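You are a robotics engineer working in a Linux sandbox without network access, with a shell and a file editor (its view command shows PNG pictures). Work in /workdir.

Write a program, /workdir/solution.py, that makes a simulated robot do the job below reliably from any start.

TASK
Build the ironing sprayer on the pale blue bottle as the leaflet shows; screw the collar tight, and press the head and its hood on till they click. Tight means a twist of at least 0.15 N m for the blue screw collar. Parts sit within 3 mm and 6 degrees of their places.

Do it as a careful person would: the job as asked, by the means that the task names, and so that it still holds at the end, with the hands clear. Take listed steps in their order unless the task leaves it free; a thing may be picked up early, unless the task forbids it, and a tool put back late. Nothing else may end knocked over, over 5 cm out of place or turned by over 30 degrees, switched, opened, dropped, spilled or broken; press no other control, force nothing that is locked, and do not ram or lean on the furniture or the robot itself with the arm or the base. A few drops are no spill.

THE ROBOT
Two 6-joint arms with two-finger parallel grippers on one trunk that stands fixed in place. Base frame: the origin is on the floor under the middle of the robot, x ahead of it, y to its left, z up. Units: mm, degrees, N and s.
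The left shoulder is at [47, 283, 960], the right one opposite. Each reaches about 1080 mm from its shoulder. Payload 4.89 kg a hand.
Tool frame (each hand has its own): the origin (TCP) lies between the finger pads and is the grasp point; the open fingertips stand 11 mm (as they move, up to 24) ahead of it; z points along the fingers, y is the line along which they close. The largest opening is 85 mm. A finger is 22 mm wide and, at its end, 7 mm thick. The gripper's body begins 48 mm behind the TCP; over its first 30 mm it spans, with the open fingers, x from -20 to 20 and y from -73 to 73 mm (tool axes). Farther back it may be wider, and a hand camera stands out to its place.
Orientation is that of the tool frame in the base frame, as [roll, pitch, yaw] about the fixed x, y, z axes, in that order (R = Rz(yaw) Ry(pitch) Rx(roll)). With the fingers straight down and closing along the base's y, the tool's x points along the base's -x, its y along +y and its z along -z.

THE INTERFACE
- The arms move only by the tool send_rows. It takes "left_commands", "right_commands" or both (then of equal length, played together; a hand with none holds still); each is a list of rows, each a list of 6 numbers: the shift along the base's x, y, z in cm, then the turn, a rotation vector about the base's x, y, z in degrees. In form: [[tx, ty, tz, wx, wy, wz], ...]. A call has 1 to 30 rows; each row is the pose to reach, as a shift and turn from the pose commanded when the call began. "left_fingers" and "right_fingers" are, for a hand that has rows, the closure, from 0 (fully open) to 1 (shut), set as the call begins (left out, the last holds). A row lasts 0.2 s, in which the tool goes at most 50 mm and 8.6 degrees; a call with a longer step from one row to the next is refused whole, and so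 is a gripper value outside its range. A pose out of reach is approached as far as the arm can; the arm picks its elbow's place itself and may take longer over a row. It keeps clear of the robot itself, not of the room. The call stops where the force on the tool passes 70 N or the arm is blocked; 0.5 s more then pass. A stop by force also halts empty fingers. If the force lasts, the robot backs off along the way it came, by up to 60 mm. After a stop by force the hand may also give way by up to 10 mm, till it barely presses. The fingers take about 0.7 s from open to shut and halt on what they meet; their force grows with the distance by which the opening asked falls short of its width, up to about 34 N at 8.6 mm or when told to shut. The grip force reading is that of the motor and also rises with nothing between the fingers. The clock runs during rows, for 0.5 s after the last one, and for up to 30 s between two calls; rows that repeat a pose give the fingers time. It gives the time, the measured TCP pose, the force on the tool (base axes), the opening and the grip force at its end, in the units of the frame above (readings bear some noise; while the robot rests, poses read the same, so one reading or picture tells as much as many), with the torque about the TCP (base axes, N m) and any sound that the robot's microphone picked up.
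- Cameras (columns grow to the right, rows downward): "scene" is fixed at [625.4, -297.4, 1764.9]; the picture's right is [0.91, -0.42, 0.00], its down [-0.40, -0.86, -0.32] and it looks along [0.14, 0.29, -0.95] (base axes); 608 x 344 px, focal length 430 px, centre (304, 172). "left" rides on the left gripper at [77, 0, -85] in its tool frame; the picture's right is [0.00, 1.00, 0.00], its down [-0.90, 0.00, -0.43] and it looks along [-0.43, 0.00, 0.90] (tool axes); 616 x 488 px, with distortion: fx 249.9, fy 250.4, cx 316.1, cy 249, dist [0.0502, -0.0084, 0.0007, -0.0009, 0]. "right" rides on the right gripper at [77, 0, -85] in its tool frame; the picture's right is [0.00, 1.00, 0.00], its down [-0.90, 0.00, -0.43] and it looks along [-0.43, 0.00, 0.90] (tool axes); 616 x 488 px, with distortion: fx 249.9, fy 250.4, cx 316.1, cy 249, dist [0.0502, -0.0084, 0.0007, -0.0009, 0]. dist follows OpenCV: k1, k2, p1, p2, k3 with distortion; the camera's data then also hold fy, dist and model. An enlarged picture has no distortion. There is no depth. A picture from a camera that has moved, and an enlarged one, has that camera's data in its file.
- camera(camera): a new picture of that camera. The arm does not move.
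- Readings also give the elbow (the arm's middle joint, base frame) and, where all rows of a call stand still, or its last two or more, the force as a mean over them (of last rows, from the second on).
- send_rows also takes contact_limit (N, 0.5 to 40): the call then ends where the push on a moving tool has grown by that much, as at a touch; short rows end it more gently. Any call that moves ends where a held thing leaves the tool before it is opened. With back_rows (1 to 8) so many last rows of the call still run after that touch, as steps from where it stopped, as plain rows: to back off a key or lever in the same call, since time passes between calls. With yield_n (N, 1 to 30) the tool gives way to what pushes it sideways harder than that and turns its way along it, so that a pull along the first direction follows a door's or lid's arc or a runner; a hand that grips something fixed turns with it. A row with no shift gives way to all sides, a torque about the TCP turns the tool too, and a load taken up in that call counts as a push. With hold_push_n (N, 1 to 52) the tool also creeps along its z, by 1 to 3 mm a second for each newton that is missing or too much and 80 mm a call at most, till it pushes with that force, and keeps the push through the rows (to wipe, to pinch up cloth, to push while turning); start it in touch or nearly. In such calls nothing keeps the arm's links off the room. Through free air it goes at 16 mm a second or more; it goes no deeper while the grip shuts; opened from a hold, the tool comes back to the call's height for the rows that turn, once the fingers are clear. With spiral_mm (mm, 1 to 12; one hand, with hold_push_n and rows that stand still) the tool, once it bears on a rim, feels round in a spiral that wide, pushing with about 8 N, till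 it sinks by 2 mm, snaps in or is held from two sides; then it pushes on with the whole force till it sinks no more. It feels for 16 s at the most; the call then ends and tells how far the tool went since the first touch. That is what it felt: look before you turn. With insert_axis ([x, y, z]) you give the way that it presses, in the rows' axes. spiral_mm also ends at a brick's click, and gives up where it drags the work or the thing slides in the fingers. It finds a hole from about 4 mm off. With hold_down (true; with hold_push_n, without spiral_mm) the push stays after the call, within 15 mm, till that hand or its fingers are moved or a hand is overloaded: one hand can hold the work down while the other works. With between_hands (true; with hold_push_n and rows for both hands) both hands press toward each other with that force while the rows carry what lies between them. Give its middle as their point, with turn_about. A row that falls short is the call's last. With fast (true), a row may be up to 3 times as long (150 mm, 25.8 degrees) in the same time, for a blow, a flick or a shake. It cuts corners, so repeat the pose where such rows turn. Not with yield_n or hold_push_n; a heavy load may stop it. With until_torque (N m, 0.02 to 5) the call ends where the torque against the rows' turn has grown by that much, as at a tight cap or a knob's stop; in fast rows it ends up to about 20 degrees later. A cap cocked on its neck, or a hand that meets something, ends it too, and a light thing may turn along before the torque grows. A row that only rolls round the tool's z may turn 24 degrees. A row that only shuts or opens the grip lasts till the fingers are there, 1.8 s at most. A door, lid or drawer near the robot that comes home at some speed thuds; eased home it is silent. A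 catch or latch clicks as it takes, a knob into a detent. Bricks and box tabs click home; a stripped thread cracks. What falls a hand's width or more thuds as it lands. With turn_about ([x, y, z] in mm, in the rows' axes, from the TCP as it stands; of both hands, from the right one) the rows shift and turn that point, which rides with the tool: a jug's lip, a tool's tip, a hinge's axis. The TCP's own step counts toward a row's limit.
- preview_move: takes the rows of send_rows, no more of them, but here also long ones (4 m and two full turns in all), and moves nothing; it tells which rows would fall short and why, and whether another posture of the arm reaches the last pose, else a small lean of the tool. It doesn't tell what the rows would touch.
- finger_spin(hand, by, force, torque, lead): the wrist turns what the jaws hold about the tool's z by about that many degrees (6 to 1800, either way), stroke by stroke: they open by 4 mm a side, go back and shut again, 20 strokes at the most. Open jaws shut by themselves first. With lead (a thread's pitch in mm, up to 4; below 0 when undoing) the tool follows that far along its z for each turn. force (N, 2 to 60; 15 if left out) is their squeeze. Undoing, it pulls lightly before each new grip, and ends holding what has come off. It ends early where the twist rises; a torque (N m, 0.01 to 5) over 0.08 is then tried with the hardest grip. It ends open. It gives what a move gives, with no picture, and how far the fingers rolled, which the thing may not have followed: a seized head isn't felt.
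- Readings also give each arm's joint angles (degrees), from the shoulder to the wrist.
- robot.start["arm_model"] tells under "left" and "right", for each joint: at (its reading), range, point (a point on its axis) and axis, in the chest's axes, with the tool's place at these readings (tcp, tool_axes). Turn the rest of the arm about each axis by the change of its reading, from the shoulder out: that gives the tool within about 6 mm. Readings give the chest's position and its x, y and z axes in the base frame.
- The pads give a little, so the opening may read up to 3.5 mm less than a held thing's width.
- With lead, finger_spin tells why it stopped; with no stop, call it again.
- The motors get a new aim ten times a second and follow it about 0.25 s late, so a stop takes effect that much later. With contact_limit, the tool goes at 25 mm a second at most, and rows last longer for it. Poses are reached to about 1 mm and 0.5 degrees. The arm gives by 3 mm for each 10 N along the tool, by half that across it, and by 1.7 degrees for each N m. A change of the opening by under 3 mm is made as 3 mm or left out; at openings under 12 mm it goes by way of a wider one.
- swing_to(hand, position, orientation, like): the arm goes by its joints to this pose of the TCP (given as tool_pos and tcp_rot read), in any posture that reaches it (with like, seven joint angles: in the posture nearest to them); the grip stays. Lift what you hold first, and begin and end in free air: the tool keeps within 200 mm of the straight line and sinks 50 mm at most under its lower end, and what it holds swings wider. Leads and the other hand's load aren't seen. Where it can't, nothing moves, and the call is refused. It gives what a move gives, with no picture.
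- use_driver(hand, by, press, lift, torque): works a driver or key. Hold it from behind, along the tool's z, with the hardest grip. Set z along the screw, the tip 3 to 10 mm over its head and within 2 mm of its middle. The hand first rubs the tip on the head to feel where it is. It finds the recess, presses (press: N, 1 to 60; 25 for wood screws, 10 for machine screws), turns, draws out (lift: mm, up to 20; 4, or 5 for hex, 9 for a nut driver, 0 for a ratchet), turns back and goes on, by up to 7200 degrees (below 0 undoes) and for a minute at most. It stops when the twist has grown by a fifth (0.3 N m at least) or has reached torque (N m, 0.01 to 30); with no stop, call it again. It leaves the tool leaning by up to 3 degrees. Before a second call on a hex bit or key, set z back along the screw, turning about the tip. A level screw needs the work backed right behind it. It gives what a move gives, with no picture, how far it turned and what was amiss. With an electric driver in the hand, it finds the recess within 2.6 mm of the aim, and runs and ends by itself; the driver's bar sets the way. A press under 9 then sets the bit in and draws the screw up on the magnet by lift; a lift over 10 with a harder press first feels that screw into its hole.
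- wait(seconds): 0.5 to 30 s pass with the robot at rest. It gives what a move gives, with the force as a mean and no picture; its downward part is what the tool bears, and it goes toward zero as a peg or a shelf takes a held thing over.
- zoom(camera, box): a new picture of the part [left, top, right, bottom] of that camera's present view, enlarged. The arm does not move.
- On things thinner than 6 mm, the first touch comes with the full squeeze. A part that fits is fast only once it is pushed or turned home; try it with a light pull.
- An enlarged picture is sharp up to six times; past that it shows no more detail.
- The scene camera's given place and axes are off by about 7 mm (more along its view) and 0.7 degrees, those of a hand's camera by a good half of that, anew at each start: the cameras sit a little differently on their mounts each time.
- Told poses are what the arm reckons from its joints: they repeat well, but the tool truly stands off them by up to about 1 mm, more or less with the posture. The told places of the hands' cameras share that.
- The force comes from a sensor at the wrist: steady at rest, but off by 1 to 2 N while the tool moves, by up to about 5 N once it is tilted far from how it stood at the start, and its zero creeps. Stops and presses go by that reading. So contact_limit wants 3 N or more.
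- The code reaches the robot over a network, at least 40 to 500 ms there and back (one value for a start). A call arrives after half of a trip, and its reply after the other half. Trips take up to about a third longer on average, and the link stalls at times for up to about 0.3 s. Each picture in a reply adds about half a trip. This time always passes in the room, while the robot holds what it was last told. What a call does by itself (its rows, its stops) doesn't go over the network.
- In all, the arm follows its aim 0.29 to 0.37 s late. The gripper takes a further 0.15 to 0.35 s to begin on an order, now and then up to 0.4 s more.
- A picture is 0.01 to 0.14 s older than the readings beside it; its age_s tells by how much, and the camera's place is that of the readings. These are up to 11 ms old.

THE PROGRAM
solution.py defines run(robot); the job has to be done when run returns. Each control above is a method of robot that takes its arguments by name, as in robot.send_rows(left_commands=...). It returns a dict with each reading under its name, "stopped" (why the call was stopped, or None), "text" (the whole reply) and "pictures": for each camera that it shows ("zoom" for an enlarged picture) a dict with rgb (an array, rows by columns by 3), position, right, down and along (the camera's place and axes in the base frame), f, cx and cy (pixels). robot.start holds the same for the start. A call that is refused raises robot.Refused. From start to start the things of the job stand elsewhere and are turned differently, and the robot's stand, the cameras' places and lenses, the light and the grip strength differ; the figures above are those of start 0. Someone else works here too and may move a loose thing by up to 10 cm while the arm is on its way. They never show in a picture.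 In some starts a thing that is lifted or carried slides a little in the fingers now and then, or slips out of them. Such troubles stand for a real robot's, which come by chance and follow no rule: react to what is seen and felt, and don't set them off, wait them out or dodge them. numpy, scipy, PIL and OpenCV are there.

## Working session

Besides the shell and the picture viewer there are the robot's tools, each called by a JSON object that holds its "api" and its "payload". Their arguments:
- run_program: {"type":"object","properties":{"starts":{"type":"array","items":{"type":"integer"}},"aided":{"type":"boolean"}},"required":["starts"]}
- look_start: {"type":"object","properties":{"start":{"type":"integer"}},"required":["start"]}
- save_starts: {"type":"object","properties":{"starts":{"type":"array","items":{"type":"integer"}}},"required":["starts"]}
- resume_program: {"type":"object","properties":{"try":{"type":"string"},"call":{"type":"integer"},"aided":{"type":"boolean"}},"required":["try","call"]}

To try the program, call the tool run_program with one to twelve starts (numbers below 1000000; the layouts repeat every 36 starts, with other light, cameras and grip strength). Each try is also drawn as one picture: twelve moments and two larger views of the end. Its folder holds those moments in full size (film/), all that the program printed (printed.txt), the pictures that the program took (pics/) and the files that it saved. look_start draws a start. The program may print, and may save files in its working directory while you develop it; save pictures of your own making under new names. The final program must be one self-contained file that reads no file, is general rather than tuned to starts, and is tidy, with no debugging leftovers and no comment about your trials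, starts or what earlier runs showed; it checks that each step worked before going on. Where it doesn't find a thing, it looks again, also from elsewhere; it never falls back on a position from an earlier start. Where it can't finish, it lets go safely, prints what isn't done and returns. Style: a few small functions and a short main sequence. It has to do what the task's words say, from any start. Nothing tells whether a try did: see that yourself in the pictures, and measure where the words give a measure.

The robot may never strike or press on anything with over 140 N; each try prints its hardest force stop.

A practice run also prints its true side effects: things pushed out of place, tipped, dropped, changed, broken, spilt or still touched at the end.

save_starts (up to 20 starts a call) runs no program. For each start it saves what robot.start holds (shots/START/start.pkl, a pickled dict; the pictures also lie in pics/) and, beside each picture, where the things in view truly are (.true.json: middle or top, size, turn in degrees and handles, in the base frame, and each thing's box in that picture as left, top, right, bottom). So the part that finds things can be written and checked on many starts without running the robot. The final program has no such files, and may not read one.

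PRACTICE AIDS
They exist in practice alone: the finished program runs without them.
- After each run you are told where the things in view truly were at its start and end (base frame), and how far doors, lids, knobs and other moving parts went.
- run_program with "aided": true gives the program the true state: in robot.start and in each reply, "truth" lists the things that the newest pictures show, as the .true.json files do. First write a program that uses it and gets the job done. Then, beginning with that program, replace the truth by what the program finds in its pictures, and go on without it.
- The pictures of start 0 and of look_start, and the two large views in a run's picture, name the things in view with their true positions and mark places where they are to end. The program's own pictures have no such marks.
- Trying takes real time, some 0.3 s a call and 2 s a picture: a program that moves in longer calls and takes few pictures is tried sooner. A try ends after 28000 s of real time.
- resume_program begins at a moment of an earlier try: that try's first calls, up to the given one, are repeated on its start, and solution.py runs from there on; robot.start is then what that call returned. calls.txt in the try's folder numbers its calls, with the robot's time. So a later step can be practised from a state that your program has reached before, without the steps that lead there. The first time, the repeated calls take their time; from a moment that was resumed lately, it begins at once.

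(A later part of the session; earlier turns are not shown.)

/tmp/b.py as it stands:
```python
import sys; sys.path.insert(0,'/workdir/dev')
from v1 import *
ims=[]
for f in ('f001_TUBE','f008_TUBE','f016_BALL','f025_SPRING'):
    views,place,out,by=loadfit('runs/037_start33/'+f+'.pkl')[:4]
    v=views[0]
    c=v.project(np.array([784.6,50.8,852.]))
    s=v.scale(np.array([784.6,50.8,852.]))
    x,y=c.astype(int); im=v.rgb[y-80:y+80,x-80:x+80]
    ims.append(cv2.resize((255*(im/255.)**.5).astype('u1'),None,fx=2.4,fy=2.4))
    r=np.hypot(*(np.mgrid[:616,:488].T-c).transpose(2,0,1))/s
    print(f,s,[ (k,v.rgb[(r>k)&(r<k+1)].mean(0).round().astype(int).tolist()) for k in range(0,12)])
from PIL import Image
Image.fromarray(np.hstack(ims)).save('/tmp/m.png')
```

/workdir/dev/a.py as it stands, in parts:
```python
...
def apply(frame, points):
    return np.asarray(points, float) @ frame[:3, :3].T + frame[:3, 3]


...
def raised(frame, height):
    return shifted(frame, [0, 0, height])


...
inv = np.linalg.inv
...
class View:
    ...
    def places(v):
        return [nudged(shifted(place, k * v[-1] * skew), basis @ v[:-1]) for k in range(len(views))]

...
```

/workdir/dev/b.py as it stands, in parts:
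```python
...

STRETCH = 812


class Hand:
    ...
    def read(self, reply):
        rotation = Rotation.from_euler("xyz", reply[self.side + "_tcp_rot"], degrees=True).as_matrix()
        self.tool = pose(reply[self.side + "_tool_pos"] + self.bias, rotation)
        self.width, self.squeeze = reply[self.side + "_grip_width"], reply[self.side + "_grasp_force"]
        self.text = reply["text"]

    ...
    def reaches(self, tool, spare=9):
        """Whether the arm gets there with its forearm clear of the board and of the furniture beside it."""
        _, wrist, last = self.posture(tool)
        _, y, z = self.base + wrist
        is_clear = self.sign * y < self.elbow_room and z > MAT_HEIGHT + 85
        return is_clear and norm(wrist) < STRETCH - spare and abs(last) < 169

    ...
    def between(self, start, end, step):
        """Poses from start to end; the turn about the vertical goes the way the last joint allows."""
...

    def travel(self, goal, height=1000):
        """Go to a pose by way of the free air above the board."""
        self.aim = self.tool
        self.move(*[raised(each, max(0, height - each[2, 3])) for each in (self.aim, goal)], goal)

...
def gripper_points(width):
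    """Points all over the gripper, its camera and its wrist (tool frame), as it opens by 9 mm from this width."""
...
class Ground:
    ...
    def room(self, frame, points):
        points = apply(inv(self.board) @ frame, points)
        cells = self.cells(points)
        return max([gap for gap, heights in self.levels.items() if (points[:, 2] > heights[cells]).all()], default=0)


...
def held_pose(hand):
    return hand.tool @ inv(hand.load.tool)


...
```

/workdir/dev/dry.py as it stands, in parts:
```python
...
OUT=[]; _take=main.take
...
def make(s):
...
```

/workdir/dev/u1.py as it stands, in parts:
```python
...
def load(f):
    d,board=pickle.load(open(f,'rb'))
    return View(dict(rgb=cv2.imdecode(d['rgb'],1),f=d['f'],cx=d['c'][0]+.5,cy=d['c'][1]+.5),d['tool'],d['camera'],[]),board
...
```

```bash
cd /workdir; sed -n 285,620p dev/b.py
```

```text
              [UP, tipped(84), OVER], corner_grips(27.8, 41, 4, 9))
tube = Part("dip tube", TUBE, ("grey", LIGHT), (-120, 240, 0), (0, 0, -113.5), 5,
            [tipped(87)], corner_grips(13.1, 69, 3.5, 11))
ball = Part("ball", BALL, ("grey", ANY), (-15, 120, 15.7), (0, 0, -36.8), 3.5,
            [UP], corner_grips(8.6, 0.6, 0.8) + corner_grips(8.6, 2, 0.8))
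spring = Part("spring", SPRING, ("grey", ANY), (-15, 185, 0), (0, 0, -33.5), 3.5,
              [UP, tipped(90)], corner_grips(12.6, 15.1, 3, 8, 12))
piston = Part("piston", PISTON, ("green", ANY), (-15, 250, 0), (0, 0, -9.5), 5,
              [UP, tipped(95)], corner_grips(7.2, 33.8, 4, 11) + [pad_grip([2, 0, 41], 7.2, 180, 53, (11, 0))])
bush = Part("bush", BUSH, ("yellow", ANY), (-120, -110, 8), (0, 0, 1), 5,
            [UP, ON_EDGE, OVER], corner_grips(27.8, 0.5, 1.2) + corner_grips(27.8, 2.4, 0.8))
collar = Part("collar", COLLAR, ("blue", ANY), None, (0, 0, -9.5), 5,
              [UP, tipped(90), OVER], corner_grips(35.8, 7, 2, 7))
head = Part("head", HEAD, ("grey", LIGHT), (-120, -269, 14), (0, 0, 25.5), 8,
            [UP, tipped(-34), *SIDES, tipped(-90), OVER], [pad_grip([0, 0, 18.3], 18, 180, 45, (0, 9))])
trigger = Part("trigger", TRIGGER, ("blue", ANY), (-10, -123.5, 63.5), (21.2, 0, 17.8), 6,
               [tipped(-82), OVER, *SIDES, tipped(99)],
               [pad_grip([-5.5, 0, 12.5], 16, 180, lean, (-12.3, 20)) for lean in (28, 36, 45)]
               + [pad_grip([11.6, 0, -11], 16, 0, 45)])
nozzle = Part("nozzle", NOZZLE, ("red", ANY), (-10, -214.4, 22), (26.3, 0, 17.8), 6,
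              [UP, tipped(90), tipped(-90)], [pad_grip([13.5, 0, -4], 16, 180, lean) for lean in (45, 52)])
hood = Part("hood", HOOD, ("blue", ANY), None, (-4, 0, 9.2), 8,
            [UP, *SIDES, tipped(90), tipped(-90), OVER], [pad_grip([-1, 0, 16], 25, 180, 45, (0, 9))])
PARTS = [seal, barrel, tube, ball, spring, piston, bush, collar, head, trigger, nozzle, hood]
HIDDEN = [tube, ball, spring]


class Ground:
    """A height map of what stands on the board, to tell how much room a gripper or a part has."""

    def __init__(self, board, points):
        self.board = board
        heights = np.full((800, 1400), -50, "f4")
        np.maximum.at(heights, self.cells(points), points[:, 2])
        discs = {gap: cv2.getStructuringElement(cv2.MORPH_ELLIPSE, (2 * gap + 3,) * 2) for gap in (1, 2, 3, 5, 8)}
        self.levels = {gap: np.maximum(cv2.dilate(heights, disc) + gap, 0.8 if gap > 2 else -0.2)
                       for gap, disc in discs.items()}

    @staticmethod
    def cells(points):
        return tuple(np.clip(np.rint(points[:, :2]).astype(int) + [500, 700], 0, [799, 1399]).T)

    def room(self, frame, points):
        points = apply(inv(self.board) @ frame, points)
        cells = self.cells(points)
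        return max([gap for gap, heights in self.levels.items() if (points[:, 2] > heights[cells]).all()], default=0)


class Bench:
    """The two arms, the board (origin under the bottle's axis) and what is known of the parts: where each was last
    seen, which may have fallen over, the pinches that failed, how far those on the nose stand forward, and the steps
    done."""

    def __init__(self, robot):
        self.left, self.right = self.hands = Hand(robot, "left"), Hand(robot, "right")
        self.left.other, self.right.other = self.right, self.left
        self.board, self.places, self.upset, self.misses, self.slack, self.done = None, {}, set(), Counter(), {}, []

    @property
    def rim(self):
        return raised(self.board, RIM_HEIGHT)

    @property
    def mounted(self):
        return [part for part in PARTS if any(step.part is part for step in self.done)]

    def seat(self, part):
        """Where a part belongs; for the collar, where it lies before it is screwed down."""
        if part is head:
            return head_pose(self, working_heading(self, self.right))
        return self.rim if part is collar else (self.rim if part.round else self.places[head]) @ part.seat

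    def hands_near(self, part):
        """Both hands, the one on the part's side first."""
        return self.hands[::1 if (inv(self.board) @ self.places.get(part, self.board))[1, 3] > -20 else -1]

    def on_stand(self, part):
        return part.stand is not None and norm((self.places[part] - self.board @ part.stand)[:3, 3]) < 5

    def surroundings(self, part):
        """Everything on the board, each with its pose, but for a part, its holder and whatever it was mistaken for."""
        middle = apply(self.places[part], part.middle)
        columns = [each for each in FIXTURES
                   if not (self.on_stand(part) and norm((part.stand - each.place)[:2, 3]) < 20)]
        others = [(other, place) for other, place in self.places.items()
                  if norm(apply(place, other.middle) - middle) > 9]
        return [(each, self.board @ each.place) for each in columns] + others

    def ground(self, part):
        clouds = [apply(inv(self.board) @ place, thing.cloud) for thing, place in self.surroundings(part)]
        return Ground(self.board, np.vstack(clouds))

    def screens(self, part):
        """What may hide some of a loose part."""
        return [(thing.shape, place) for thing, place in self.surroundings(part)
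                if norm((place - self.places[part])[:2, 3]) < 120]

    def stack(self):
        """The neck with what shows of the round parts on it."""
        shown = [part for part in self.mounted if part in (seal, barrel, piston, bush, collar)]
        return Group(NECK, *[(part.shape, part.seat) for part in shown])


# ---------------------------------------------------------------- finding things

def hues_of(colours):
    return colours[..., ::2] - colours[..., 1:2]


def large_areas(mask):
    mask = cv2.morphologyEx(mask.astype("u1"), cv2.MORPH_OPEN, np.ones((5, 5)))
    _, labels, stats, _ = cv2.connectedComponentsWithStats(mask)
    return np.isin(labels, 1 + np.flatnonzero(stats[1:, 4] > 0.1 * stats[1:, 4].max(initial=0)))


def mat_pixels(view):
    """The large greenish areas tell which hue the mat has in this camera."""
    hues = hues_of(cv2.GaussianBlur(view.image, (0, 0), 1.5))
    greenish = large_areas((hues.sum(axis=-1) < -0.17) & (hues.max(axis=-1) < 0.05))
    return large_areas(norm(hues - np.median(hues[greenish], axis=0), axis=-1) < 0.12)


def find_board(bench):
    """Find the green mat, then the bottle on it, and set both cameras and arms by the bottle's rim."""
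    for x, y in ((800, 60), (720, 0), (880, 120)):
        points = []
        for hand in bench.hands:
            spot = [x, y + 220 * hand.sign, MAT_HEIGHT]
            hand.move(hand.vantage(spot, 0, -5, 520, 15))
            view = hand.look(spot, 1000)
            points += view.point(np.argwhere(mat_pixels(view))[::7, ::-1], MAT_HEIGHT)[:, :2].tolist()
        middle, sides, angle = cv2.minAreaRect(np.float32(points or [[0, 0]]))
        if abs(np.sort(sides) - [330, 890]).max() > 42:
            continue
        rim = pose([*middle, MAT_HEIGHT], spin((angle + 45) % 90 - 45)) @ pose([45, 0, RIM_HEIGHT])
        bench.left.elbow_room = rim[1, 3] + 490
        try:
            bench.right.park()
            rim = calibrate(bench.left, rim)
            bench.left.park()
            bench.right.bias += (rim - calibrate(bench.right, rim))[:3, 3]
            bench.right.park()
        except Trouble:
            continue
        bench.board = raised(rim, -RIM_HEIGHT)
        return [survey(bench, hand) for hand in bench.hands]
    raise Trouble("the board with the bottle is not seen")


def against_mat(view):
    """For each pixel: the name of its hue, and its shade, both taken against the mat."""
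    colour = view.image - np.median(view.image[mat_pixels(view)], axis=0)
    nearest = norm(hues_of(colour)[:, :, None] - np.array([*HUES.values()]), axis=-1).argmin(axis=-1)
    return np.array([*HUES])[nearest], colour.mean(axis=-1)


def patches(view, board, blanks):
    """Patches on the mat that are not of its colour: (hue, shade, pixels). The points in blanks are left out."""
    hues, shades = against_mat(view)

    def level(height):
        return apply(inv(board), view.point(np.mgrid[:616, :488].T, board[2, 3] + height))[..., :2]

    on_mat = (abs(level(0) + [45, 0]) < [160, 444]).all(axis=-1)
    for height, radius in ((40, 28), (65, 28), (90, 28), (125, 22), (165, 30)):
        on_mat &= norm(level(height), axis=-1) > radius
    for point in blanks:
        cv2.circle(on_mat.view("u1"), view.project(point).astype(int).tolist(), 2, 0, -1)
    for hue in HUES:
        mask = cv2.morphologyEx(((hues == hue) & on_mat).astype("u1"), cv2.MORPH_OPEN, np.ones((3, 3)))
        count, labels, stats, _ = cv2.connectedComponentsWithStats(mask)
        for label in range(1, count):
            if 20 < stats[label, 4] < 9000 and any(part.hue == hue for part in PARTS):
                yield hue, shades[labels == label].mean(), np.argwhere(labels == label)[:, ::-1]


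def silhouette(view, part, place):
    """The pixels that a part covers."""
    pixels = np.rint(view.project(apply(place, part.cloud))).astype(int)
    corner = pixels.min(axis=0) - 4
    mask = np.zeros(pixels.max(axis=0) - corner + 5, "u1")
    mask[tuple((pixels - corner).T)] = 1
    return np.argwhere(cv2.morphologyEx(mask, cv2.MORPH_CLOSE, np.ones((4, 4)))) + corner


def overlap(pixels, others):
    shared = len(np.intersect1d(pixels @ [1, 4096], others @ [1, 4096], assume_unique=True))
    return shared / (len(pixels) + len(others) - shared)


def laid_over(view, pixels, part, place):
    """Shift a part over the mat until it covers a patch: (overlap, pose)."""
    height = apply(place, part.middle)[2]
    middle = view.point(pixels.mean(axis=0), height)
    place = shifted(place, middle - apply(place, part.middle))
    covered = silhouette(view, part, place)
    slip = np.rint(pixels.mean(axis=0) - covered.mean(axis=0)).astype(int)
    return overlap(covered + slip, pixels), shifted(place, middle - view.point(covered.mean(axis=0), height))


def explanations(bench, view, pixels, part):
    """How well the part, on its holder or loose on the mat, would account for a patch: (merit, pose)."""
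    if part.stand is not None:
        yield 1.6 * overlap(silhouette(view, part, bench.board @ part.stand), pixels), bench.board @ part.stand
    for rest in part.rests if part in bench.upset else [rest for rest in part.rests if tilt(rest) < 1]:
        yaws = [0] if part.spins_freely(rest) else range(0, 360, 8)
        laid = [laid_over(view, pixels, part, bench.board @ pose(rotation=spin(yaw)) @ rest) for yaw in yaws]
        peaks = maximum_filter1d([merit for merit, _ in laid], 5, mode="wrap")
        yield from (each for each, peak in zip(laid, peaks) if each[0] == peak)


def sightings(bench, view, blanks):
    """For each loose part, the poses in which it accounts for a patch about as well as any part does; best first."""
    seen = {part: [] for part in PARTS if part not in bench.mounted}
    for hue, shade, pixels in patches(view, bench.board, blanks):
        options = [(merit, place, part) for part in seen if part.hue == hue and part.shade[0] < shade < part.shade[1]
                   for merit, place in explanations(bench, view, pixels, part)]
        least = max([0.55] + [merit - 0.15 for merit, _, _ in options])
        for merit, place, part in options:
            if merit > least:
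                seen[part].append((merit, place))
    return {part: sorted(ranked, key=lambda each: -each[0]) for part, ranked in seen.items() if ranked}


def survey(bench, hand, shift=(0, 0), blanks=()):
    """Look over the hand's half of the board and note where the loose parts are. Returns their sightings."""
    spot = apply(bench.board, [-70, 185 * hand.sign, 0])
    hand.other.park()
    hand.travel(shifted(hand.vantage(spot, 0, -10, 400, 15), [shift[0], shift[1] * hand.sign, 0]), 1030)
    seen = sightings(bench, hand.look(spot, 215), blanks)
    bench.places.update({part: ranked[0][1] for part, ranked in seen.items() if ranked[0][0] > 0.75})
    return seen


def fit_loose(part, shape, views, place, screens):
    """Fit a part that rests on the mat or on its holder."""
    lying, free = tilt(place) > 1, part.spins_freely(place)
    give = [3, 3, 0.5 * (lying or len(views) > 1), 1.5 * lying, 1.5 * lying, 0 if free else 5]
    middle = pose(apply(place, part.middle))
    starts = [middle @ pose(rotation=spin(yaw)) @ inv(middle) @ place for yaw in ([0] if free else [0, 4, -4, 8, -8])]
    return best_fit((fit(shape, views, start, give, 6, screens) for start in starts), 0.8)


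def fit_leaning(bench, part, views, places):
    """Fit a part that leans on something, from poses tipped away from these."""
    def refit(place):
        return fit(part.shape, views, place, [3, 3, 2, 6, 6, 6], 6, bench.screens(part))

    def tipped_off(place, vector):
        place = pose(apply(place, part.middle), turn(vector) @ place[:3, :3]) @ pose(-part.middle)
        return raised(place, bench.board[2, 3] - apply(place, part.cloud)[:, 2].min())

    starts = [tipped_off(place, angle * axis) for angle in (-25, 25, -12, 12) for place in places
              for axis in place[:3, :2 if part.round else 3].T if abs(axis[2]) < 0.5]
    return best_fit((refit(refit(start)[0]) for start in starts), 0.8)


def inspect(bench, hand, part, places):
    """Decide between poses of a part by close looks from two open sides. Notes the best and tells if it will do.
    If none fits, the part may have been half hidden before, or it may lean on something."""
    bench.places[part], middle, views, wide_views = places[0], apply(places[0], part.middle), [], []
    screens = bench.screens(part)

    def is_hidden(tool):
        ray = np.linspace(middle, (tool @ hand.mount)[:3, 3], 60)[2:]
        return any(shape.holds(apply(inv(place), ray)).any() for shape, place in screens)

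    def best_of(places):
        fits = [fit_loose(part, part.shape, views, place, screens) for place in places]
        return max(fits, key=lambda each: sum(view.evidence(part.shape, each[0], screens) for view in views))

    tools = [hand.vantage(middle, hand.toward(places[0]) + swing, -12, 260) for swing in (-50, 50, 0, -90, 90)]
    for tool in sorted(tools, key=is_hidden)[:2]:
        hand.travel(tool)
        views.append(hand.look(middle, part.size + 10))
        wide_views.append(hand.look(middle, 215))
    place, score = best_of(places)
    if score < 0.6:
        seen = [each for view in wide_views for _, each in sightings(bench, view, ()).get(part, [])[:6]]
        place, score = best_of([place] + [each for each in seen if norm(apply(each, part.middle) - middle) < 35])
    if score < 0.6 and part is not ball:
        leaning = fit_leaning(bench, part, views, [place, *places[:2]])
        place, score = leaning if leaning[1] > 0.65 else (place, score)
    bench.places[part] = place
    return score > 0.45


def find(bench, part):
    """Look for a part and note its pose. If need be, look from other places too, and at last without the other parts,
    as it may lie against one of its own colour."""
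    hands = bench.hands_near(part)
    others = [point for other, place in bench.places.items() if other is not part
              for point in apply(place, other.cloud)]
    for shift, blanks in (((0, 0), []), ((0, 0), []), ((110, -120), []), ((-40, 70), []), ((0, 0), others)):
        for hand in hands:
            ranked = survey(bench, hand, shift, blanks).get(part, [])
            places = [place for merit, place in ranked[:12] if merit > ranked[0][0] - 0.12]
            plain = len(places) == 1 and ranked[0][0] > 0.8 and part not in bench.upset
            if plain or places and inspect(bench, hand, part, places):
                return
        bench.upset.add(part)
    find_on_bottle(bench, part)


def face_top(bench):
    """Bring both cameras to bear on the bottle's top, from above and from the side. Returns the upper hand."""
    hand = bench.left if bench.left.load else bench.right
    yaw = hand.toward(bench.rim) - 40 * hand.sign
    middle = apply(bench.places[head], [10, 0, 18]) if head in bench.mounted else apply(bench.rim, [0, 0, 30])
    hand.other.park()
    hand.travel(hand.vantage(middle, yaw, -20, 235, 16), 1030)
    hand.other.watch(bench.rim, yaw - 15 * hand.sign)
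    return hand


def find_on_bottle(bench, part):
    """A part that slipped out over the bottle may have stayed there, or even have fallen into its place."""
    if part in HIDDEN:
        raise InPlace if seen_in_barrel(bench, bench.right, part) else Trouble(f"the {part.name} was not found")
    hand, screens = face_top(bench), [(bench.stack(), bench.rim)]
    if head in bench.mounted:
        measure_head(bench, hand)
        screens.append((head_group(bench, riders(bench)), bench.places[head]))
    seat, way = bench.seat(part), np.eye(3)[0 if part in (trigger, nozzle) else 2]
    views = hand.look_with_both(apply(seat, part.middle + 10 * way), 48)
    hues, _ = against_mat(views[0])

    def is_likely(place):
        columns, rows = np.clip(silhouette(views[0], part, place), 0, [615, 487]).T
        return (inv(seat) @ place)[:3, 3] @ way > -1.8 and np.mean(hues[rows, columns] == part.hue) > 0.1

    leans = sorted(product((0, 12, -12), repeat=2), key=norm)
    starts = [seat @ pose(out * way) @ tipped(*lean) for lean in leans for out in range(0, 40, 7)]
    fits = (fit(part.shape, views, start, [2, 2, 2, 3, 3, 0 if part.round else 3], 6, screens) for start in starts)
    place, score = best_fit((each for each in fits if is_likely(each[0])), 0.7)
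    if score < 0.42:
```

```bash
cd /workdir; sed -n 620,940p dev/b.py
```

```text
    if score < 0.42:
        raise Trouble(f"the {part.name} was not found")
    bench.places[part], bench.slack[part] = place, (inv(seat) @ place)[0, 3]
    if part in (trigger, nozzle) or is_seated(part, place, seat):
        raise InPlace


# ---------------------------------------------------------------- picking up

Option = namedtuple("Option", "merit room hand grip place")


def grip_options(ground, places, choices):
    """Of the choices (hand, grip), the earlier preferred, and of a part's poses: those within reach and with room."""
    for (rank, (hand, grip)), place in product(enumerate(choices), places):
        tool = place @ grip.tool
        if abs(tool[2, 1]) < 0.2 and hand.reaches(tool) and hand.reaches(raised(tool, 45)):
            room = ground.room(tool, gripper_points(grip.width))
            if room and norm(apply(tool, [0, 0, -200]) - hand.other.parking[:3, 3]) > 300:
                awkward = abs(hand.yaw(tool) - hand.toward(place) - 170 * hand.sign * (tool[2, 0] > 0)) / 200
                merit = room - 6 * (room < 3) - 6 * grip.askew - 4 * rank / len(choices) - awkward
                yield Option(merit, room, hand, grip, place)


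def by_merit(options):
    return sorted(options, key=lambda option: -option[0])


def is_held(hand, width):
    return hand.squeeze > 2.5 and abs(hand.width + 0.2 - width) < 3.5


def check_hold(hand, width):
    if not is_held(hand, width):
        raise Trouble("the part is not in the fingers as it should be")


def take(bench, part, hand, grip, place):
    """Close in on a part, grip it and lift it."""
    pegged = part is trigger and bench.on_stand(part)
    hand.other.park()
    hand.open_to(grip.width + 22)
    hand.travel(raised(place @ grip.tool, 42))
    view = hand.look(apply(place, part.middle), min(part.size + 6, 36))
    shape = Group(TRIGGER, POST) if pegged else Group(BALL, GLEAM) if part is ball else part.shape
    place, score = fit_loose(part, shape, [view], place, bench.screens(part))
    if score < 0.45:
        raise Trouble(f"the {part.name} is not where it was seen")
    goal = place @ grip.tool
    hand.open_to(grip.width + 9)
    hand.settle(raised(goal, 30))
    bench.upset.add(part)
    if hand.glide(goal, contact_limit=5):
        raise Trouble(f"the fingers met something beside the {part.name}")
    hand.settle(goal)
    hand.open_to(grip.width / 5 if grip.askew else grip.width - part.squeeze)
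    grip = grip._replace(width=hand.width) if grip.askew else grip
    check_hold(hand, grip.width)
    hand.part, hand.load = part, grip
    if pegged:
        hand.move(shifted(hand.aim, 16 * place[:3, 0]), step=3)
    hand.move(raised(hand.aim, 45), step=12)
    check_hold(hand, grip.width)


def free_spot(bench, ground, side):
    """An empty spot on the mat, as near as may be to a handy one on the given side."""
    grid = np.mgrid[-1:1.01:0.04, -1:1.01:0.04].reshape(2, -1).T
    disc = np.c_[grid, np.ones(len(grid))][norm(grid, axis=1) <= 1]
    spots = sorted(np.mgrid[-165:-40:15, -390:391:15].reshape(2, -1).T, key=lambda spot: norm(spot - [-150, side]))
    for radius in (60, 45, 30):
        for spot in spots[:200]:
            if ground.room(bench.board @ pose([*spot, 0]), disc * [radius, radius, 2]):
                return bench.board @ pose([*spot, 0])
    raise Trouble("there is no free spot on the mat")


def let_go(bench, hand, lift, wider=11):
    bench.places[hand.part] = held_pose(hand)
    hand.release(lift, wider)


def set_down(bench, hand, place):
    hand.travel(raised(place @ hand.load.tool, 15))
    hand.glide(raised(place @ hand.load.tool, -0.5), contact_limit=3)
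    let_go(bench, hand, 60, 24)


def put_aside(bench, hand):
    """Set what the hand holds, if anything, on a free spot."""
    if hand.load:
        place = pose(free_spot(bench, bench.ground(hand.part), 200 * hand.sign)[:3, 3], held_pose(hand)[:3, :3])
        points = np.vstack([hand.part.cloud, apply(hand.load.tool, gripper_points(hand.load.width))])
        set_down(bench, hand, raised(place, -(points @ place[2, :3]).min()))


@lru_cache(maxsize=None)
def pinches(part, rest):
    """Grips that can be lowered onto a part lying in the rest of this number; the firm and upright ones first."""
    cloud, grips = apply(part.rests[rest], part.cloud), []
    swept = np.vstack([cloud - [0, 0, lift] for lift in (0, 6, 12, 20, 30)])
    middle, size = cloud.mean(axis=0), np.ptp(cloud, axis=0)
    heights = {1.5, 4.3, max(4.3, size[2] / 2 - 4), max(4.3, size[2] - 9)}
    yaws = np.arange(0, 360, 180 if part.spins_freely(part.rests[rest]) else 22.5)
    for yaw, lean, shift, height in product(yaws, (0, 8, -8, 20, -20, 35, -35, 46, -46, 56), (0, 1, -1), heights):
        spot, askew = middle + shift * np.maximum(0.3 * size, 8) * spin(yaw)[:, 0], yaw % 90 > 0
        tip = pose(spot, attitude(yaw, lean)) @ pose([np.clip(lean / 3.5, -11, 11), 0, 0])
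        tip = raised(tip, height - apply(tip, [[11, 0, 0], [-11, 0, 0]])[:, 2].min())
        x, y, z = apply(inv(tip), swept).T
        inset = np.minimum(11 - abs(x), -z)
        held, passed = y[:len(cloud)][inset[:len(cloud)] > 1.5], y[inset > -0.7]
        is_firm = len(held) > (400 if askew else 5) and np.ptp(passed) < np.ptp(held) + 0.8 + 4 * askew
        if is_firm and np.ptp(passed) < 72 and z[abs(x) < 22].min() > -44:
            width = round(np.ptp(passed) + 0.3)
            tool = inv(part.rests[rest]) @ tip @ pose([0, (passed.min() + passed.max()) / 2, -fingertip(width)])
            grips.append((min(len(held) / len(cloud), 0.5) - abs(lean) / 150, Grip(tool, width, askew)))
    return [grip for _, grip in by_merit(grips)]


def drop(grip, rest):
    """How far above a resting pose the part has to be let go for the gripper to clear the mat."""
    return max(0, 1.4 - apply(rest @ grip.tool, gripper_points(grip.width))[:, 2].min())


def tippings(bench, part, start, end):
    """The choices (hand, grip) that take a part from the rest of one number to that of another."""
    grips = [grip for grip in pinches(part, start)
             if start == end or not grip.askew and drop(grip, part.rests[end]) < 9]
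    return list(product(bench.hands_near(part), sorted(grips, key=lambda grip: drop(grip, part.rests[end]))))


def slide_ways(bench, part):
    """Ways to slide a part over the mat under a shut fingertip: (merit, hand, tool pose, shift)."""
    ground, place = bench.ground(part), bench.places[part]
    cloud = apply(place, part.cloud)
    tops = [max(cloud, key=lambda point: 12 * point[2] - norm((point - spot)[:2]) ** 2)
            for spot in [cloud.mean(axis=0), *cloud[:8]]]
    choices = [(hand, pad_grip(top, 0, yaw, lean, (-11 * np.sign(lean), 0))) for top, lean, yaw, hand
               in product(tops, (0, 20, -20, 35, -35, 46, -46, 56), range(0, 360, 20), bench.hands)]
    touches = by_merit(grip_options(ground, [pose()], choices))
    for yaw, length in product(range(60, 301, 15), (75, 50, 30)):
        path = [pose(shift) for shift in np.linspace(0, length * spin(yaw)[:, 0], 7)[1:]]
        stays_on_mat = -175 < apply(inv(bench.board) @ path[-1], tops[0])[0] < 95
        if stays_on_mat and all(ground.room(raised(step @ place, 3), part.cloud) for step in path):
            for touch in touches[:60]:
                if all(any(grip_options(ground, [step], [(touch.hand, touch.grip)])) for step in path):
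                    yield touch.merit + length / 8 - abs(yaw - 180) / 20, touch.hand, touch.grip.tool, path[-1][:3, 3]
                    break


def slide_out(bench, part):
    """Draw a part that no grip gets at into the open."""
    ways = by_merit(slide_ways(bench, part))
    if not ways:
        raise Trouble(f"there is no room to grip the {part.name}")
    _, hand, tool, shift = ways[0]
    hand.other.park()
    hand.open_to(0)
    hand.travel(raised(tool, 30))
    hand.settle(raised(tool, 12))
    hand.glide(raised(tool, -8), contact_limit=3)
    hand.move(raised(hand.aim, -1.5), shifted(hand.aim, shift - [0, 0, 2.5]), step=4, contact_limit=14)
    hand.move(raised(hand.aim, 45), step=12)


def reposition(bench, part, working):
    """Set a part down in the open, tipped and turned toward a pose in which one of the working grips can take it."""
    ground, start, moves = bench.ground(part), bench.places[part], []
    now = int(np.argmin([norm(rest[2, :3] - start[2, :3]) for rest in part.rests]))
    spot = free_spot(bench, ground, 0 if part is trigger else 200 * working[0][0].sign)
    for number, rest in enumerate(part.rests[:now + 1]):
        goals = [pose(rotation=spin(yaw)) @ rest for yaw in range(0, 360, 12)]
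        goals = [spot @ shifted(goal, apply(goal, part.middle) * [-1, -1, 0]) for goal in goals]
        for onward in (working, *(tippings(bench, part, number, better) for better in range(number))):
            handy = [any(option.room > 3 for option in grip_options(ground, [goal], onward)) for goal in goals]
            if any(handy):
                break
        progress = 13 if onward is working else (12 - number) * (number < now)
        margins = np.sum([np.roll(handy, k) for k in range(-2, 3)], axis=0)
        lifts = [lift._replace(merit=lift.merit - 4 * bench.misses[part, lift.grip.width])
                 for lift in grip_options(ground, part.alike(start)[::2], tippings(bench, part, now, number))]
        for lift in by_merit(lifts)[:16]:
            fall = drop(lift.grip, rest)
            moves += [(progress + lift.merit - fall / 2 + margin + put.merit / 3, lift, put.place)
                      for goal, margin in zip(goals, margins)
                      for put in grip_options(ground, [raised(goal, fall)], [(lift.hand, lift.grip)])]
    if not moves:
        return slide_out(bench, part)
    _, lift, goal = by_merit(moves)[0]
    try:
        take(bench, part, lift.hand, lift.grip, lift.place)
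        set_down(bench, lift.hand, goal)
    except Trouble:
        bench.misses[part, lift.grip.width] += 1
        raise


def pick(bench, part, working, prepare=lambda hand: None):
    """Find a part and take it in one of the working grips, given as (hand, grip). Returns the hand.
    As soon as that is chosen, prepare is called with it."""
    for hand in bench.hands:
        if hand.part is part and hand.ready:
            prepare(hand)
            return hand
        put_aside(bench, hand)
    for _ in range(7):
        find(bench, part)
        for option in by_merit(grip_options(bench.ground(part), part.alike(bench.places[part]), working)):
            if option.room > 1 or bench.on_stand(part):
                prepare(option.hand)
                take(bench, part, option.hand, option.grip, option.place)
                option.hand.ready = True
                return option.hand
        reposition(bench, part, working)
    raise Trouble(f"the {part.name} cannot be gripped")


def held_pose(hand):
    return hand.tool @ inv(hand.load.tool)


def measure_held(hand, part, screens):
    """See with both cameras how the part sits in the fingers by now: it may have slid or swung between the pads."""
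    check_hold(hand, hand.load.width)
    views = hand.look_with_both(apply(held_pose(hand), part.middle), part.size + 8)
    pads = pose([0, 0, fingertip(hand.width) - 5])
    give = [2, 0.3, 2, 0, 0, 0] if part is ball else [2, 0.3, 2, 0.7, 2.5, 0.7]

    def swung(swing):
        held = tipped(swing) @ inv(hand.load.tool @ pads)
        place, score = fit(Group((part.shape, held)), views, hand.tool @ pads, give, 7, screens, hand.tool[:3, :3])
        return inv(place @ held) @ hand.tool, score - abs(swing) / 150

    swings = sorted(np.arange(-7, 8) * 90 / part.size, key=abs)
    tool, score = best_fit((swung(swing) for swing in swings if abs(swing) < 18), 0.8)
    if score < 0.3:
        hand.ready = False
        raise Trouble(f"the {part.name} is not seen in the fingers")
    hand.load = Grip(tool, hand.load.width)


# ---------------------------------------------------------------- the round parts

def find_axis(bench, hand, part):
    """How far the bottle's top has moved in its pocket, by the camera of the hand that holds the part."""
    view = hand.look(apply(bench.rim, [0, 0, 15 * (piston in bench.mounted)]), 27)
    rim, score = fit(bench.stack(), [view], bench.rim, [2, 2, 0, 0, 0, 0], 5, [(part.shape, held_pose(hand))])
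    if score < 0.3:
        raise Trouble("the bottle's top is not seen")
    return rim[:3, 3] - bench.rim[:3, 3]


def line_up(bench, hand, part, above, standoff):
    """Look at the bottle's top and at the held part from beside `above`, then hold the part there, on the axis."""
    carry_to(bench, hand, above @ pose([-standoff, 0, 6]))
    offset = find_axis(bench, hand, part)
    measure_held(hand, part, [(bench.stack(), bench.rim)])
    start = shifted(above, offset) @ hand.load.tool
    hand.move(raised(start, 6))
    hand.settle(start)


def carry_to(bench, hand, place):
    """Carry the held part to a pose near the bottle, and bring the other hand's camera to bear."""
    goal = place @ hand.load.tool
    hand.travel(goal, goal[2, 3] + 12)
    hand.other.watch(bench.rim, heading(hand.tool[:3, 2]))


def lower_in(bench, part):
    """Bring a round part over the neck, lower it as far as the fingers can go, and let it sink home."""
    flat = 6 if barrel in bench.mounted else 3 * (seal in bench.mounted)
    clear = 4 + (ROD_TOP if piston in bench.mounted else flat)
    above = {hand: raised(bench.rim, clear) @ pose(rotation=spin(hand.toward(bench.rim) - 5 * hand.sign))
             for hand in bench.hands}
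    hand = pick(bench, part, [(hand, grip) for hand in bench.hands_near(part) for grip in part.grips
                              if hand.reaches(raised(above[hand], 6) @ grip.tool)])
    line_up(bench, hand, part, above[hand], 75 if part is ball else 38)
    fingers = apply(hand.load.tool, gripper_points(hand.load.width))[:, 2].min()
    depth = -3 if part is collar else max(flat + 1 - fingers, part.seat[2, 3] - 1)
    hand.glide(raised(hand.tool, depth - clear), contact_limit=7 if part is tube else 3.5)
    if held_pose(hand)[2, 3] - bench.rim[2, 3] > depth + 2.5 + 3 * (part is collar):
        raise Trouble(f"the {part.name} does not go in")
    check_hold(hand, hand.load.width)
    let_go(bench, hand, 45)
    bench.places[part] = bench.seat(part)
    if not (seen_in_barrel if part in HIDDEN else seen_on_neck)(bench, hand, part):
        raise Trouble(f"the {part.name} is not seen in its place")


def is_seated(part, place, seat):
    return abs(place[2, 3] - seat[2, 3]) < 2 + (part is collar) and tilt(inv(seat) @ place) < 5


def seen_on_neck(bench, hand, part):
    seat = bench.seat(part)
    views = hand.look_with_both(apply(seat, [0, 0, part.high[2] - 6]), 26)
    place, score = fit(part.shape, views, seat, [1, 1, 2, 2, 2, 0], 4, [(bench.stack(), bench.rim)])
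    return score > 0.4 and is_seated(part, place, seat)


def seen_in_barrel(bench, hand, part):
    """Look straight down the barrel and compare the middle of its floor with the floor's edge:
    the tube hides the bottle's blue, the ball shines in the middle, and the spring at the edge as well."""
    hand.other.park()
    hand.open_to(60)
    hand.travel(hand.vantage(bench.rim[:3, 3], hand.toward(bench.rim) + 175 * hand.sign, 35, 165, -10))
    view = hand.look(apply(bench.rim, [0, 0, -20]), 18)
    place, score = fit(BARREL, [view], bench.seat(barrel), [1, 1, 0, 0, 0, 0], 3)
    spots = [view.project(apply(place, ring(radius, 12)[:, :3])).astype(int) for radius in (1.5, 5.8)]
    red, green, _ = np.subtract(*[np.median(view.image[each[:, 1], each[:, 0]], axis=0) for each in spots])
    return score > 0.7 and {tube: green - red < 0.1, ball: green > 0.3, spring: green < 0.5}[part]


def draw_tight(hand, poses):
    """Grip the collar hard and turn it pose by pose, until it takes twice the twist asked for or proves to run free.
    Returns the greatest twist met."""
    idle, twists = hand.twist(), []
    hand.open_to(20)
    check_hold(hand, 35.8)
    for each in poses:
```

```bash
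cd /workdir; cp dev/a.py dev/a_v9.py; cp dev/b.py dev/b_v9.py
python - <<'EOF'
p='dev/b.py'
s=open(p).read()
old='''def set_down(bench, hand, place):
    hand.travel(raised(place @ hand.load.tool, 15))
'''
new='''def carrying_height(bench, hand, place):
    """The lowest height at which the hand and its load pass over everything on their way to a place."""
    ground, ends = bench.ground(hand.part), (hand.tool, place @ hand.load.tool)
    points = np.vstack([apply(inv(hand.load.tool), hand.part.cloud), gripper_points(hand.load.width)])
    for height in np.arange(max(ends[0][2, 3], ends[1][2, 3] + 30), FREE_AIR, 20):
        path = hand.between(*[raised(each, height - each[2, 3]) for each in ends], 15)
        if all(hand.reaches(tool) and ground.room(raised(tool, -12), points) > 5 for tool in path):
            return height
    return FREE_AIR


def set_down(bench, hand, place, height=FREE_AIR):
    hand.travel(raised(place @ hand.load.tool, 15), height)
'''
assert old in s
s=s.replace(old,new)
old='''        set_down(bench, lift.hand, goal)
'''
new='''        set_down(bench, lift.hand, goal, carrying_height(bench, lift.hand, goal))
'''
assert old in s
s=s.replace(old,new)
s=s.replace("STRETCH = 812\n","STRETCH = 812\nFREE_AIR = 1000\n")
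s=s.replace("def travel(self, goal, height=1000):","def travel(self, goal, height=FREE_AIR):")
open(p,'w').write(s)
EOF
cat mk.sh; cat dev/dry.py; ls dev; ls
```

```text
#!/bin/sh
cd /workdir && cat dev/a.py dev/b.py dev/dbg.py "$@" > solution.py && cat dev/a.py dev/b.py > dev/main.py && python -m py_compile solution.py
"""Dry run: the program's motions on a kinematic stand-in, with perfect sight. Reports clearances and reach."""
import sys; sys.path.insert(0,'dev'); sys.path.insert(0,'.')
from u1 import *
from scipy.spatial import cKDTree
START=pickle.load(open('shots/0/start.pkl','rb'))
def seg(a,b,r): return np.c_[np.linspace(a,b,int(norm(np.array(a)-b)/20)+2),np.full(int(norm(np.array(a)-b)/20)+2,r)]
def arm(h,tool):
    bearing,w,last=h.posture(tool); across=spin(bearing)[:,1]
    p0=apply(tool,[0,0,-242]); link=np.cross(tool[:3,2],across); link/=norm(link); p1=p0-100*link
    off=across*((p1-h.base)@across); p2=p1-off*0.95
    return np.vstack([seg(p0,p1,48),seg(p1,p2,48),seg(p2,p2+(h.base+[0,0,500]-p2)*0.4,45)])
class Robot:
    class Refused(Exception): pass
    def __init__(s):
        s.start=dict(START); s.cmd={}; s.w={'left':85.3,'right':85.3}; s.notes={}; s.calls=0; s.time=0; s.turned=0
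        for side in s.w: s.cmd[side]=pose(START[side+'_tool_pos'],Rotation.from_euler('xyz',START[side+'_tcp_rot'],degrees=True).as_matrix())
    def note(s,kind,val):
        f=sys._getframe(2); names=[]
        while f: names.append(f.f_code.co_name); part=f.f_locals.get('part',None) if f.f_code.co_name in('lower_in','slide_on','press_hood','press_head','screw_collar','square_up') else None; names+= [part.name] if part else []; f=f.f_back
        names=[n for n in names if n not in('play','move','travel','succeeds','work','run','<module>','one','glide','settle')]
        key=(kind,'<'.join(names[:3]+names[-1:]))
        s.notes[key]=min(s.notes.get(key,1e9),val)
    def wait(s,seconds):
        s.tz=getattr(s,'tz',0)+0.012; return {'left_torque':[0,0,s.tz],'right_torque':[0,0,s.tz]}
    def send_rows(s,**k):
        side='left' if 'left_commands' in k else 'right'; h=getattr(s.b,side); base=s.cmd[side]; prev=base; s.calls+=1
        if side+'_fingers' in k: s.w[side]=85.5*(1-k[side+'_fingers'])
        ow=s.w[h.other.side]; ot=s.cmd[h.other.side]
        tree=cKDTree(apply(ot,gripper_points(round(ow))[::5])); oarm=arm(h.other,ot)
        mine=gripper_points(round(s.w[side]))[::7]
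        for r in k[side+'_commands']:
            p=pose(base[:3,3]+np.array(r[:3])*10,turn(r[3:])@base[:3,:3]); s.time+=.2
            if norm(p[:3,3]-prev[:3,3])>50 or norm(turn_vector(p[:3,:3]@prev[:3,:3].T))>8.6: s.note('STEP',0)
            if norm(p[:3,3]-prev[:3,3])+norm(p[:3,:3]-prev[:3,:3])*100>3 or r is k[side+'_commands'][-1]:
                pts=apply(p,mine); marm=arm(h,p)
                ds=(tree.query(pts,distance_upper_bound=60)[0].min(),(tree.query(marm[:,:3])[0]-marm[:,3]).min(),
                      (norm(pts[::3,None]-oarm[:,:3],axis=2)-oarm[:,3]).min(),(norm(marm[:,None,:3]-oarm[:,:3],axis=2)-oarm[:,3]-marm[:,3:]).min()); d=min(ds)
                if d<LIM: s.note(f'hands{np.argmin(ds)}',d)
                _,w,last=h.posture(p)
                if norm(w)>814.5 or norm(w)>811.5 and norm(p[:3,3]-prev[:3,3])<5 and h.load: s.note('reach',817-norm(w))
                if abs(last)>172: s.note('joint',180-abs(last))
                if s.b.board is not None:
                    allp=np.vstack([pts]+([apply(p@inv(h.load.tool),h.part.cloud[::10])] if h.load else []))
                    q=apply(inv(s.b.board),allp); top=125 if piston not in s.b.mounted else 163 if head not in s.b.mounted else 183
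                    if norm(p[:3,3]-prev[:3,3])>13:
                        d=np.hypot(np.maximum(norm(q[:,:2],axis=1)-(18 if head not in s.b.mounted else 46),0),np.maximum(q[:,2]-top,0)).min()
                        if d<10 and norm(p[:3,3]-prev[:3,3])>16: s.note('bottle',d)
                    if (s.b.board[1,3]+590-np.r_[pts[:,1],marm[:,1]+48]).min()<30: s.note('wall',(s.b.board[1,3]+590-np.r_[pts[:,1],marm[:,1]+48]).min())
            prev=p
        s.cmd[side]=p; s.time+=1; stop=None
        if 'until_torque' in k:
            s.turned+=1; stop='asked' if s.turned>1 else None
        out=dict(stopped=stop,text='snap')
        for sd in s.w:
            out.update({sd+'_tool_pos':s.cmd[sd][:3,3].copy(),sd+'_tcp_rot':Rotation.from_matrix(s.cmd[sd][:3,:3]).as_euler('xyz',degrees=True),sd+'_grasp_force':9,sd+'_grip_width':s.w[sd]})
        return out
LIM=24
main.is_held=lambda *a:True
main.fit=lambda shape,views,place,*a,**k:(place,1.0)
class V:
    evidence=lambda *a:0
Hand.look=lambda *a:V()
def snap(b,p):
    q=b.places[p]
    if b.on_stand(p): return q
    rest=min(p.rests,key=lambda r:norm(r[2,:3]-q[2,:3])); return raised(q,762+rest[2,3]-q[2,3])
main.sightings=lambda b,v,bl:{p:[(1,snap(b,p))]*(2 if p is hood or p in b.upset else 1) for p in PARTS if p not in b.mounted}
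main.collar_height=lambda *a:-9.5
def fake_head(b,hand,screens=()):
    if nozzle in b.mounted and not hasattr(b,'nodded'): b.nodded=1; b.places[head]=b.places[head]@tipped(6.5)
main.measure_head=fake_head
main.measure_held=lambda *a:None
def fake_bore(b,h,p):
    h.other.park(); h.open_to(60); h.travel(h.vantage(b.rim[:3,3],h.toward(b.rim)+175*h.sign,35,165,-10)); return True
main.seen_in_barrel=fake_bore
OUT=[]; _take=main.take
def take(b,p,h,g,place):
    k=[k for k,x in enumerate(p.grips) if x is g]; room=b.ground(p).room(place@g.tool,gripper_points(g.width))
    if not k or room<5 or VERBOSE or p in(trigger,nozzle) and k[0]: OUT.append(f'{p.name[:3]}:{h.side[0].upper()}{k[0] if k else "p"}r{room}')
    return _take(b,p,h,g,place)
main.take=take; VERBOSE=False
def make(s):
    T=truth(s); r=Robot(); b=r.b=Bench(r)
    B=np.array(T['yellow guide bush']['centre'])+[120,110,0] if 'yellow guide bush' in T else np.array(T['white spray head']['centre'])+[120,259,0]
    b.left.elbow_room=B[1]+490
    for h in b.hands: h.park()
    for h in b.hands:
        for yaw, lean, distance, above in ((-45, -38, 190, 5), (0, -45, 170, 10), (45, -35, 280, 5), (130, 38, 260, 10),(155, 35, 170, -10), (155, 42, 280, -10)):
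            rim=pose([B[0],B[1],886.5]); h.move(h.vantage(rim[:3,3],h.toward(rim)+h.sign*yaw,lean,distance,above))
        h.park()
    b.board=pose([B[0],B[1],762])
    for p in PARTS:
        if p in (barrel,spring,piston,collar,hood):
            t=T[NAMES[p.name]]; b.places[p]=pose([*t['centre'][:2],762],spin(0 if p.round else t['yaw']+180))
        else: b.places[p]=b.board@p.stand
    return r,b
def one(s):
    r,b=make(s); OUT.clear(); t=time.time(); print(build(b))
    print(s,b.board[:2,3],*OUT,f'calls {r.calls} {time.time()-t:.0f}s',flush=True)
    for (kind,where),v in r.notes.items(): print(f'     {kind} {v:.0f} {where}')
if __name__=='__main__':
    for s in map(int,sys.argv[1:]): one(s)
a.py
a_v1.py
a_v2.py
a_v3.py
a_v4.py
a_v5.py
a_v6.py
a_v7.py
a_v8.py
a_v9.py
b.py
b_v1.py
b_v2.py
b_v3.py
b_v4.py
b_v5.py
b_v6.py
b_v7.py
b_v8.py
b_v9.py
base.py
c1.py
c2.py
c3.py
c4.py
c5.py
c6.py
core.py
core_v1.py
dbg.py
debug.py
dry.py
e0.py
e1.py
e2.py
exp.py
final1.py
final2.py
final3.py
h1.py
h2.py
m2.py
main.py
mont.py
n1.py
r1.py
r2.py
r3.py
r4.py
s1.py
t1.py
t2.py
t3.py
t4.py
t5.py
t6.py
t7.py
u1.py
u2.py
u3.py
u4.py
u5.py
v1.py
v10.py
v2.py
v3.py
v4.py
v5.py
v6.py
v7.py
v8.py
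v9.py
views_head.pkl
views_hood.pkl
w.py
w2.py
w3.py
w4.py
x1.py
x2.py
x3.py
x4.py
x5.py
x6.py
x7.py
x_survey.py
__pycache__
dev
lay.py
lg.sh
mk.sh
pics
res.sh
runs
shots
solution.py
start0
```

```bash
cd /workdir
python - <<'EOF'
p='dev/b.py'
s=open(p).read()
old='''    ground, ends = bench.ground(hand.part), (hand.tool, place @ hand.load.tool)
'''
new='''    bench.places[hand.part] = held_pose(hand)
    ground, ends = bench.ground(hand.part), (hand.tool, place @ hand.load.tool)
'''
assert old in s
s=s.replace(old,new)
open(p,'w').write(s)
s=open('dev/dry.py').read()
if '_ch=' not in s:
    s=s.replace("def make(s):","_ch=main.carrying_height\ndef ch(b,h,p):\n    t=time.time(); r=_ch(b,h,p); OUT.append(f'[{h.part.name} carry {r:.0f} {time.time()-t:.1f}s]'); return r\nmain.carrying_height=ch\ndef make(s):")
    open('dev/dry.py','w').write(s)
EOF
./mk.sh; nproc; (for s in 4 8 12 13 20 22; do timeout 100 python dev/dry.py $s 2>&1 | grep -v 'bottle [1689]\|reach [45]' & done; wait); cat dev/a.py dev/b.py > solution.py
```

```text
2
The collar is down and took a twist of 0.32 N m.
[]
12 [885. 150.] tri:R2r8 noz:R1r8 calls 341 38s
The collar is down and took a twist of 0.32 N m.
[]
20 [835. 150.] tri:R1r8 calls 336 40s
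The collar is down and took a twist of 0.32 N m.
[]
8 [935.  50.] spr:R7r3 tri:R2r8 hoo:Rpr8 [hood carry 831 0.3s] calls 360 47s
     reach 3 carry_to<line_up<lower_in<build
The collar is down and took a twist of 0.32 N m.
[]
4 [885. 100.] tri:R2r8 hoo:Rpr8 [hood carry 833 0.3s] calls 353 50s
The collar is down and took a twist of 0.32 N m.
[]
13 [835. 150.] tri:R1r8 hoo:Rpr8 [hood carry 831 0.1s] calls 351 50s
The collar is down and took a twist of 0.32 N m.
[]
22 [785. 150.] hoo:Rpr8 [hood carry 833 0.2s] calls 340 52s
```

```bash
cd /workdir; cat dev/a.py dev/b.py > solution.py; cp solution.py dev/final4.py; python -m py_compile solution.py && awk 'length>120' solution.py | wc -l; diff dev/final3.py solution.py
```

```text
0
381a382
> FREE_AIR = 1000
468c469
<     def travel(self, goal, height=1000):
---
>     def travel(self, goal, height=FREE_AIR):
1080,1081c1081,1094
< def set_down(bench, hand, place):
<     hand.travel(raised(place @ hand.load.tool, 15))
---
> def carrying_height(bench, hand, place):
>     """The lowest height at which the hand and its load pass over everything on their way to a place."""
>     bench.places[hand.part] = held_pose(hand)
>     ground, ends = bench.ground(hand.part), (hand.tool, place @ hand.load.tool)
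>     points = np.vstack([apply(inv(hand.load.tool), hand.part.cloud), gripper_points(hand.load.width)])
>     for height in np.arange(max(ends[0][2, 3], ends[1][2, 3] + 30), FREE_AIR, 20):
>         path = hand.between(*[raised(each, height - each[2, 3]) for each in ends], 15)
>         if all(hand.reaches(tool) and ground.room(raised(tool, -12), points) > 5 for tool in path):
>             return height
>     return FREE_AIR
> 
> 
> def set_down(bench, hand, place, height=FREE_AIR):
>     hand.travel(raised(place @ hand.load.tool, 15), height)
1189c1202
<         set_down(bench, lift.hand, goal)
---
>         set_down(bench, lift.hand, goal, carrying_height(bench, lift.hand, goal))
```

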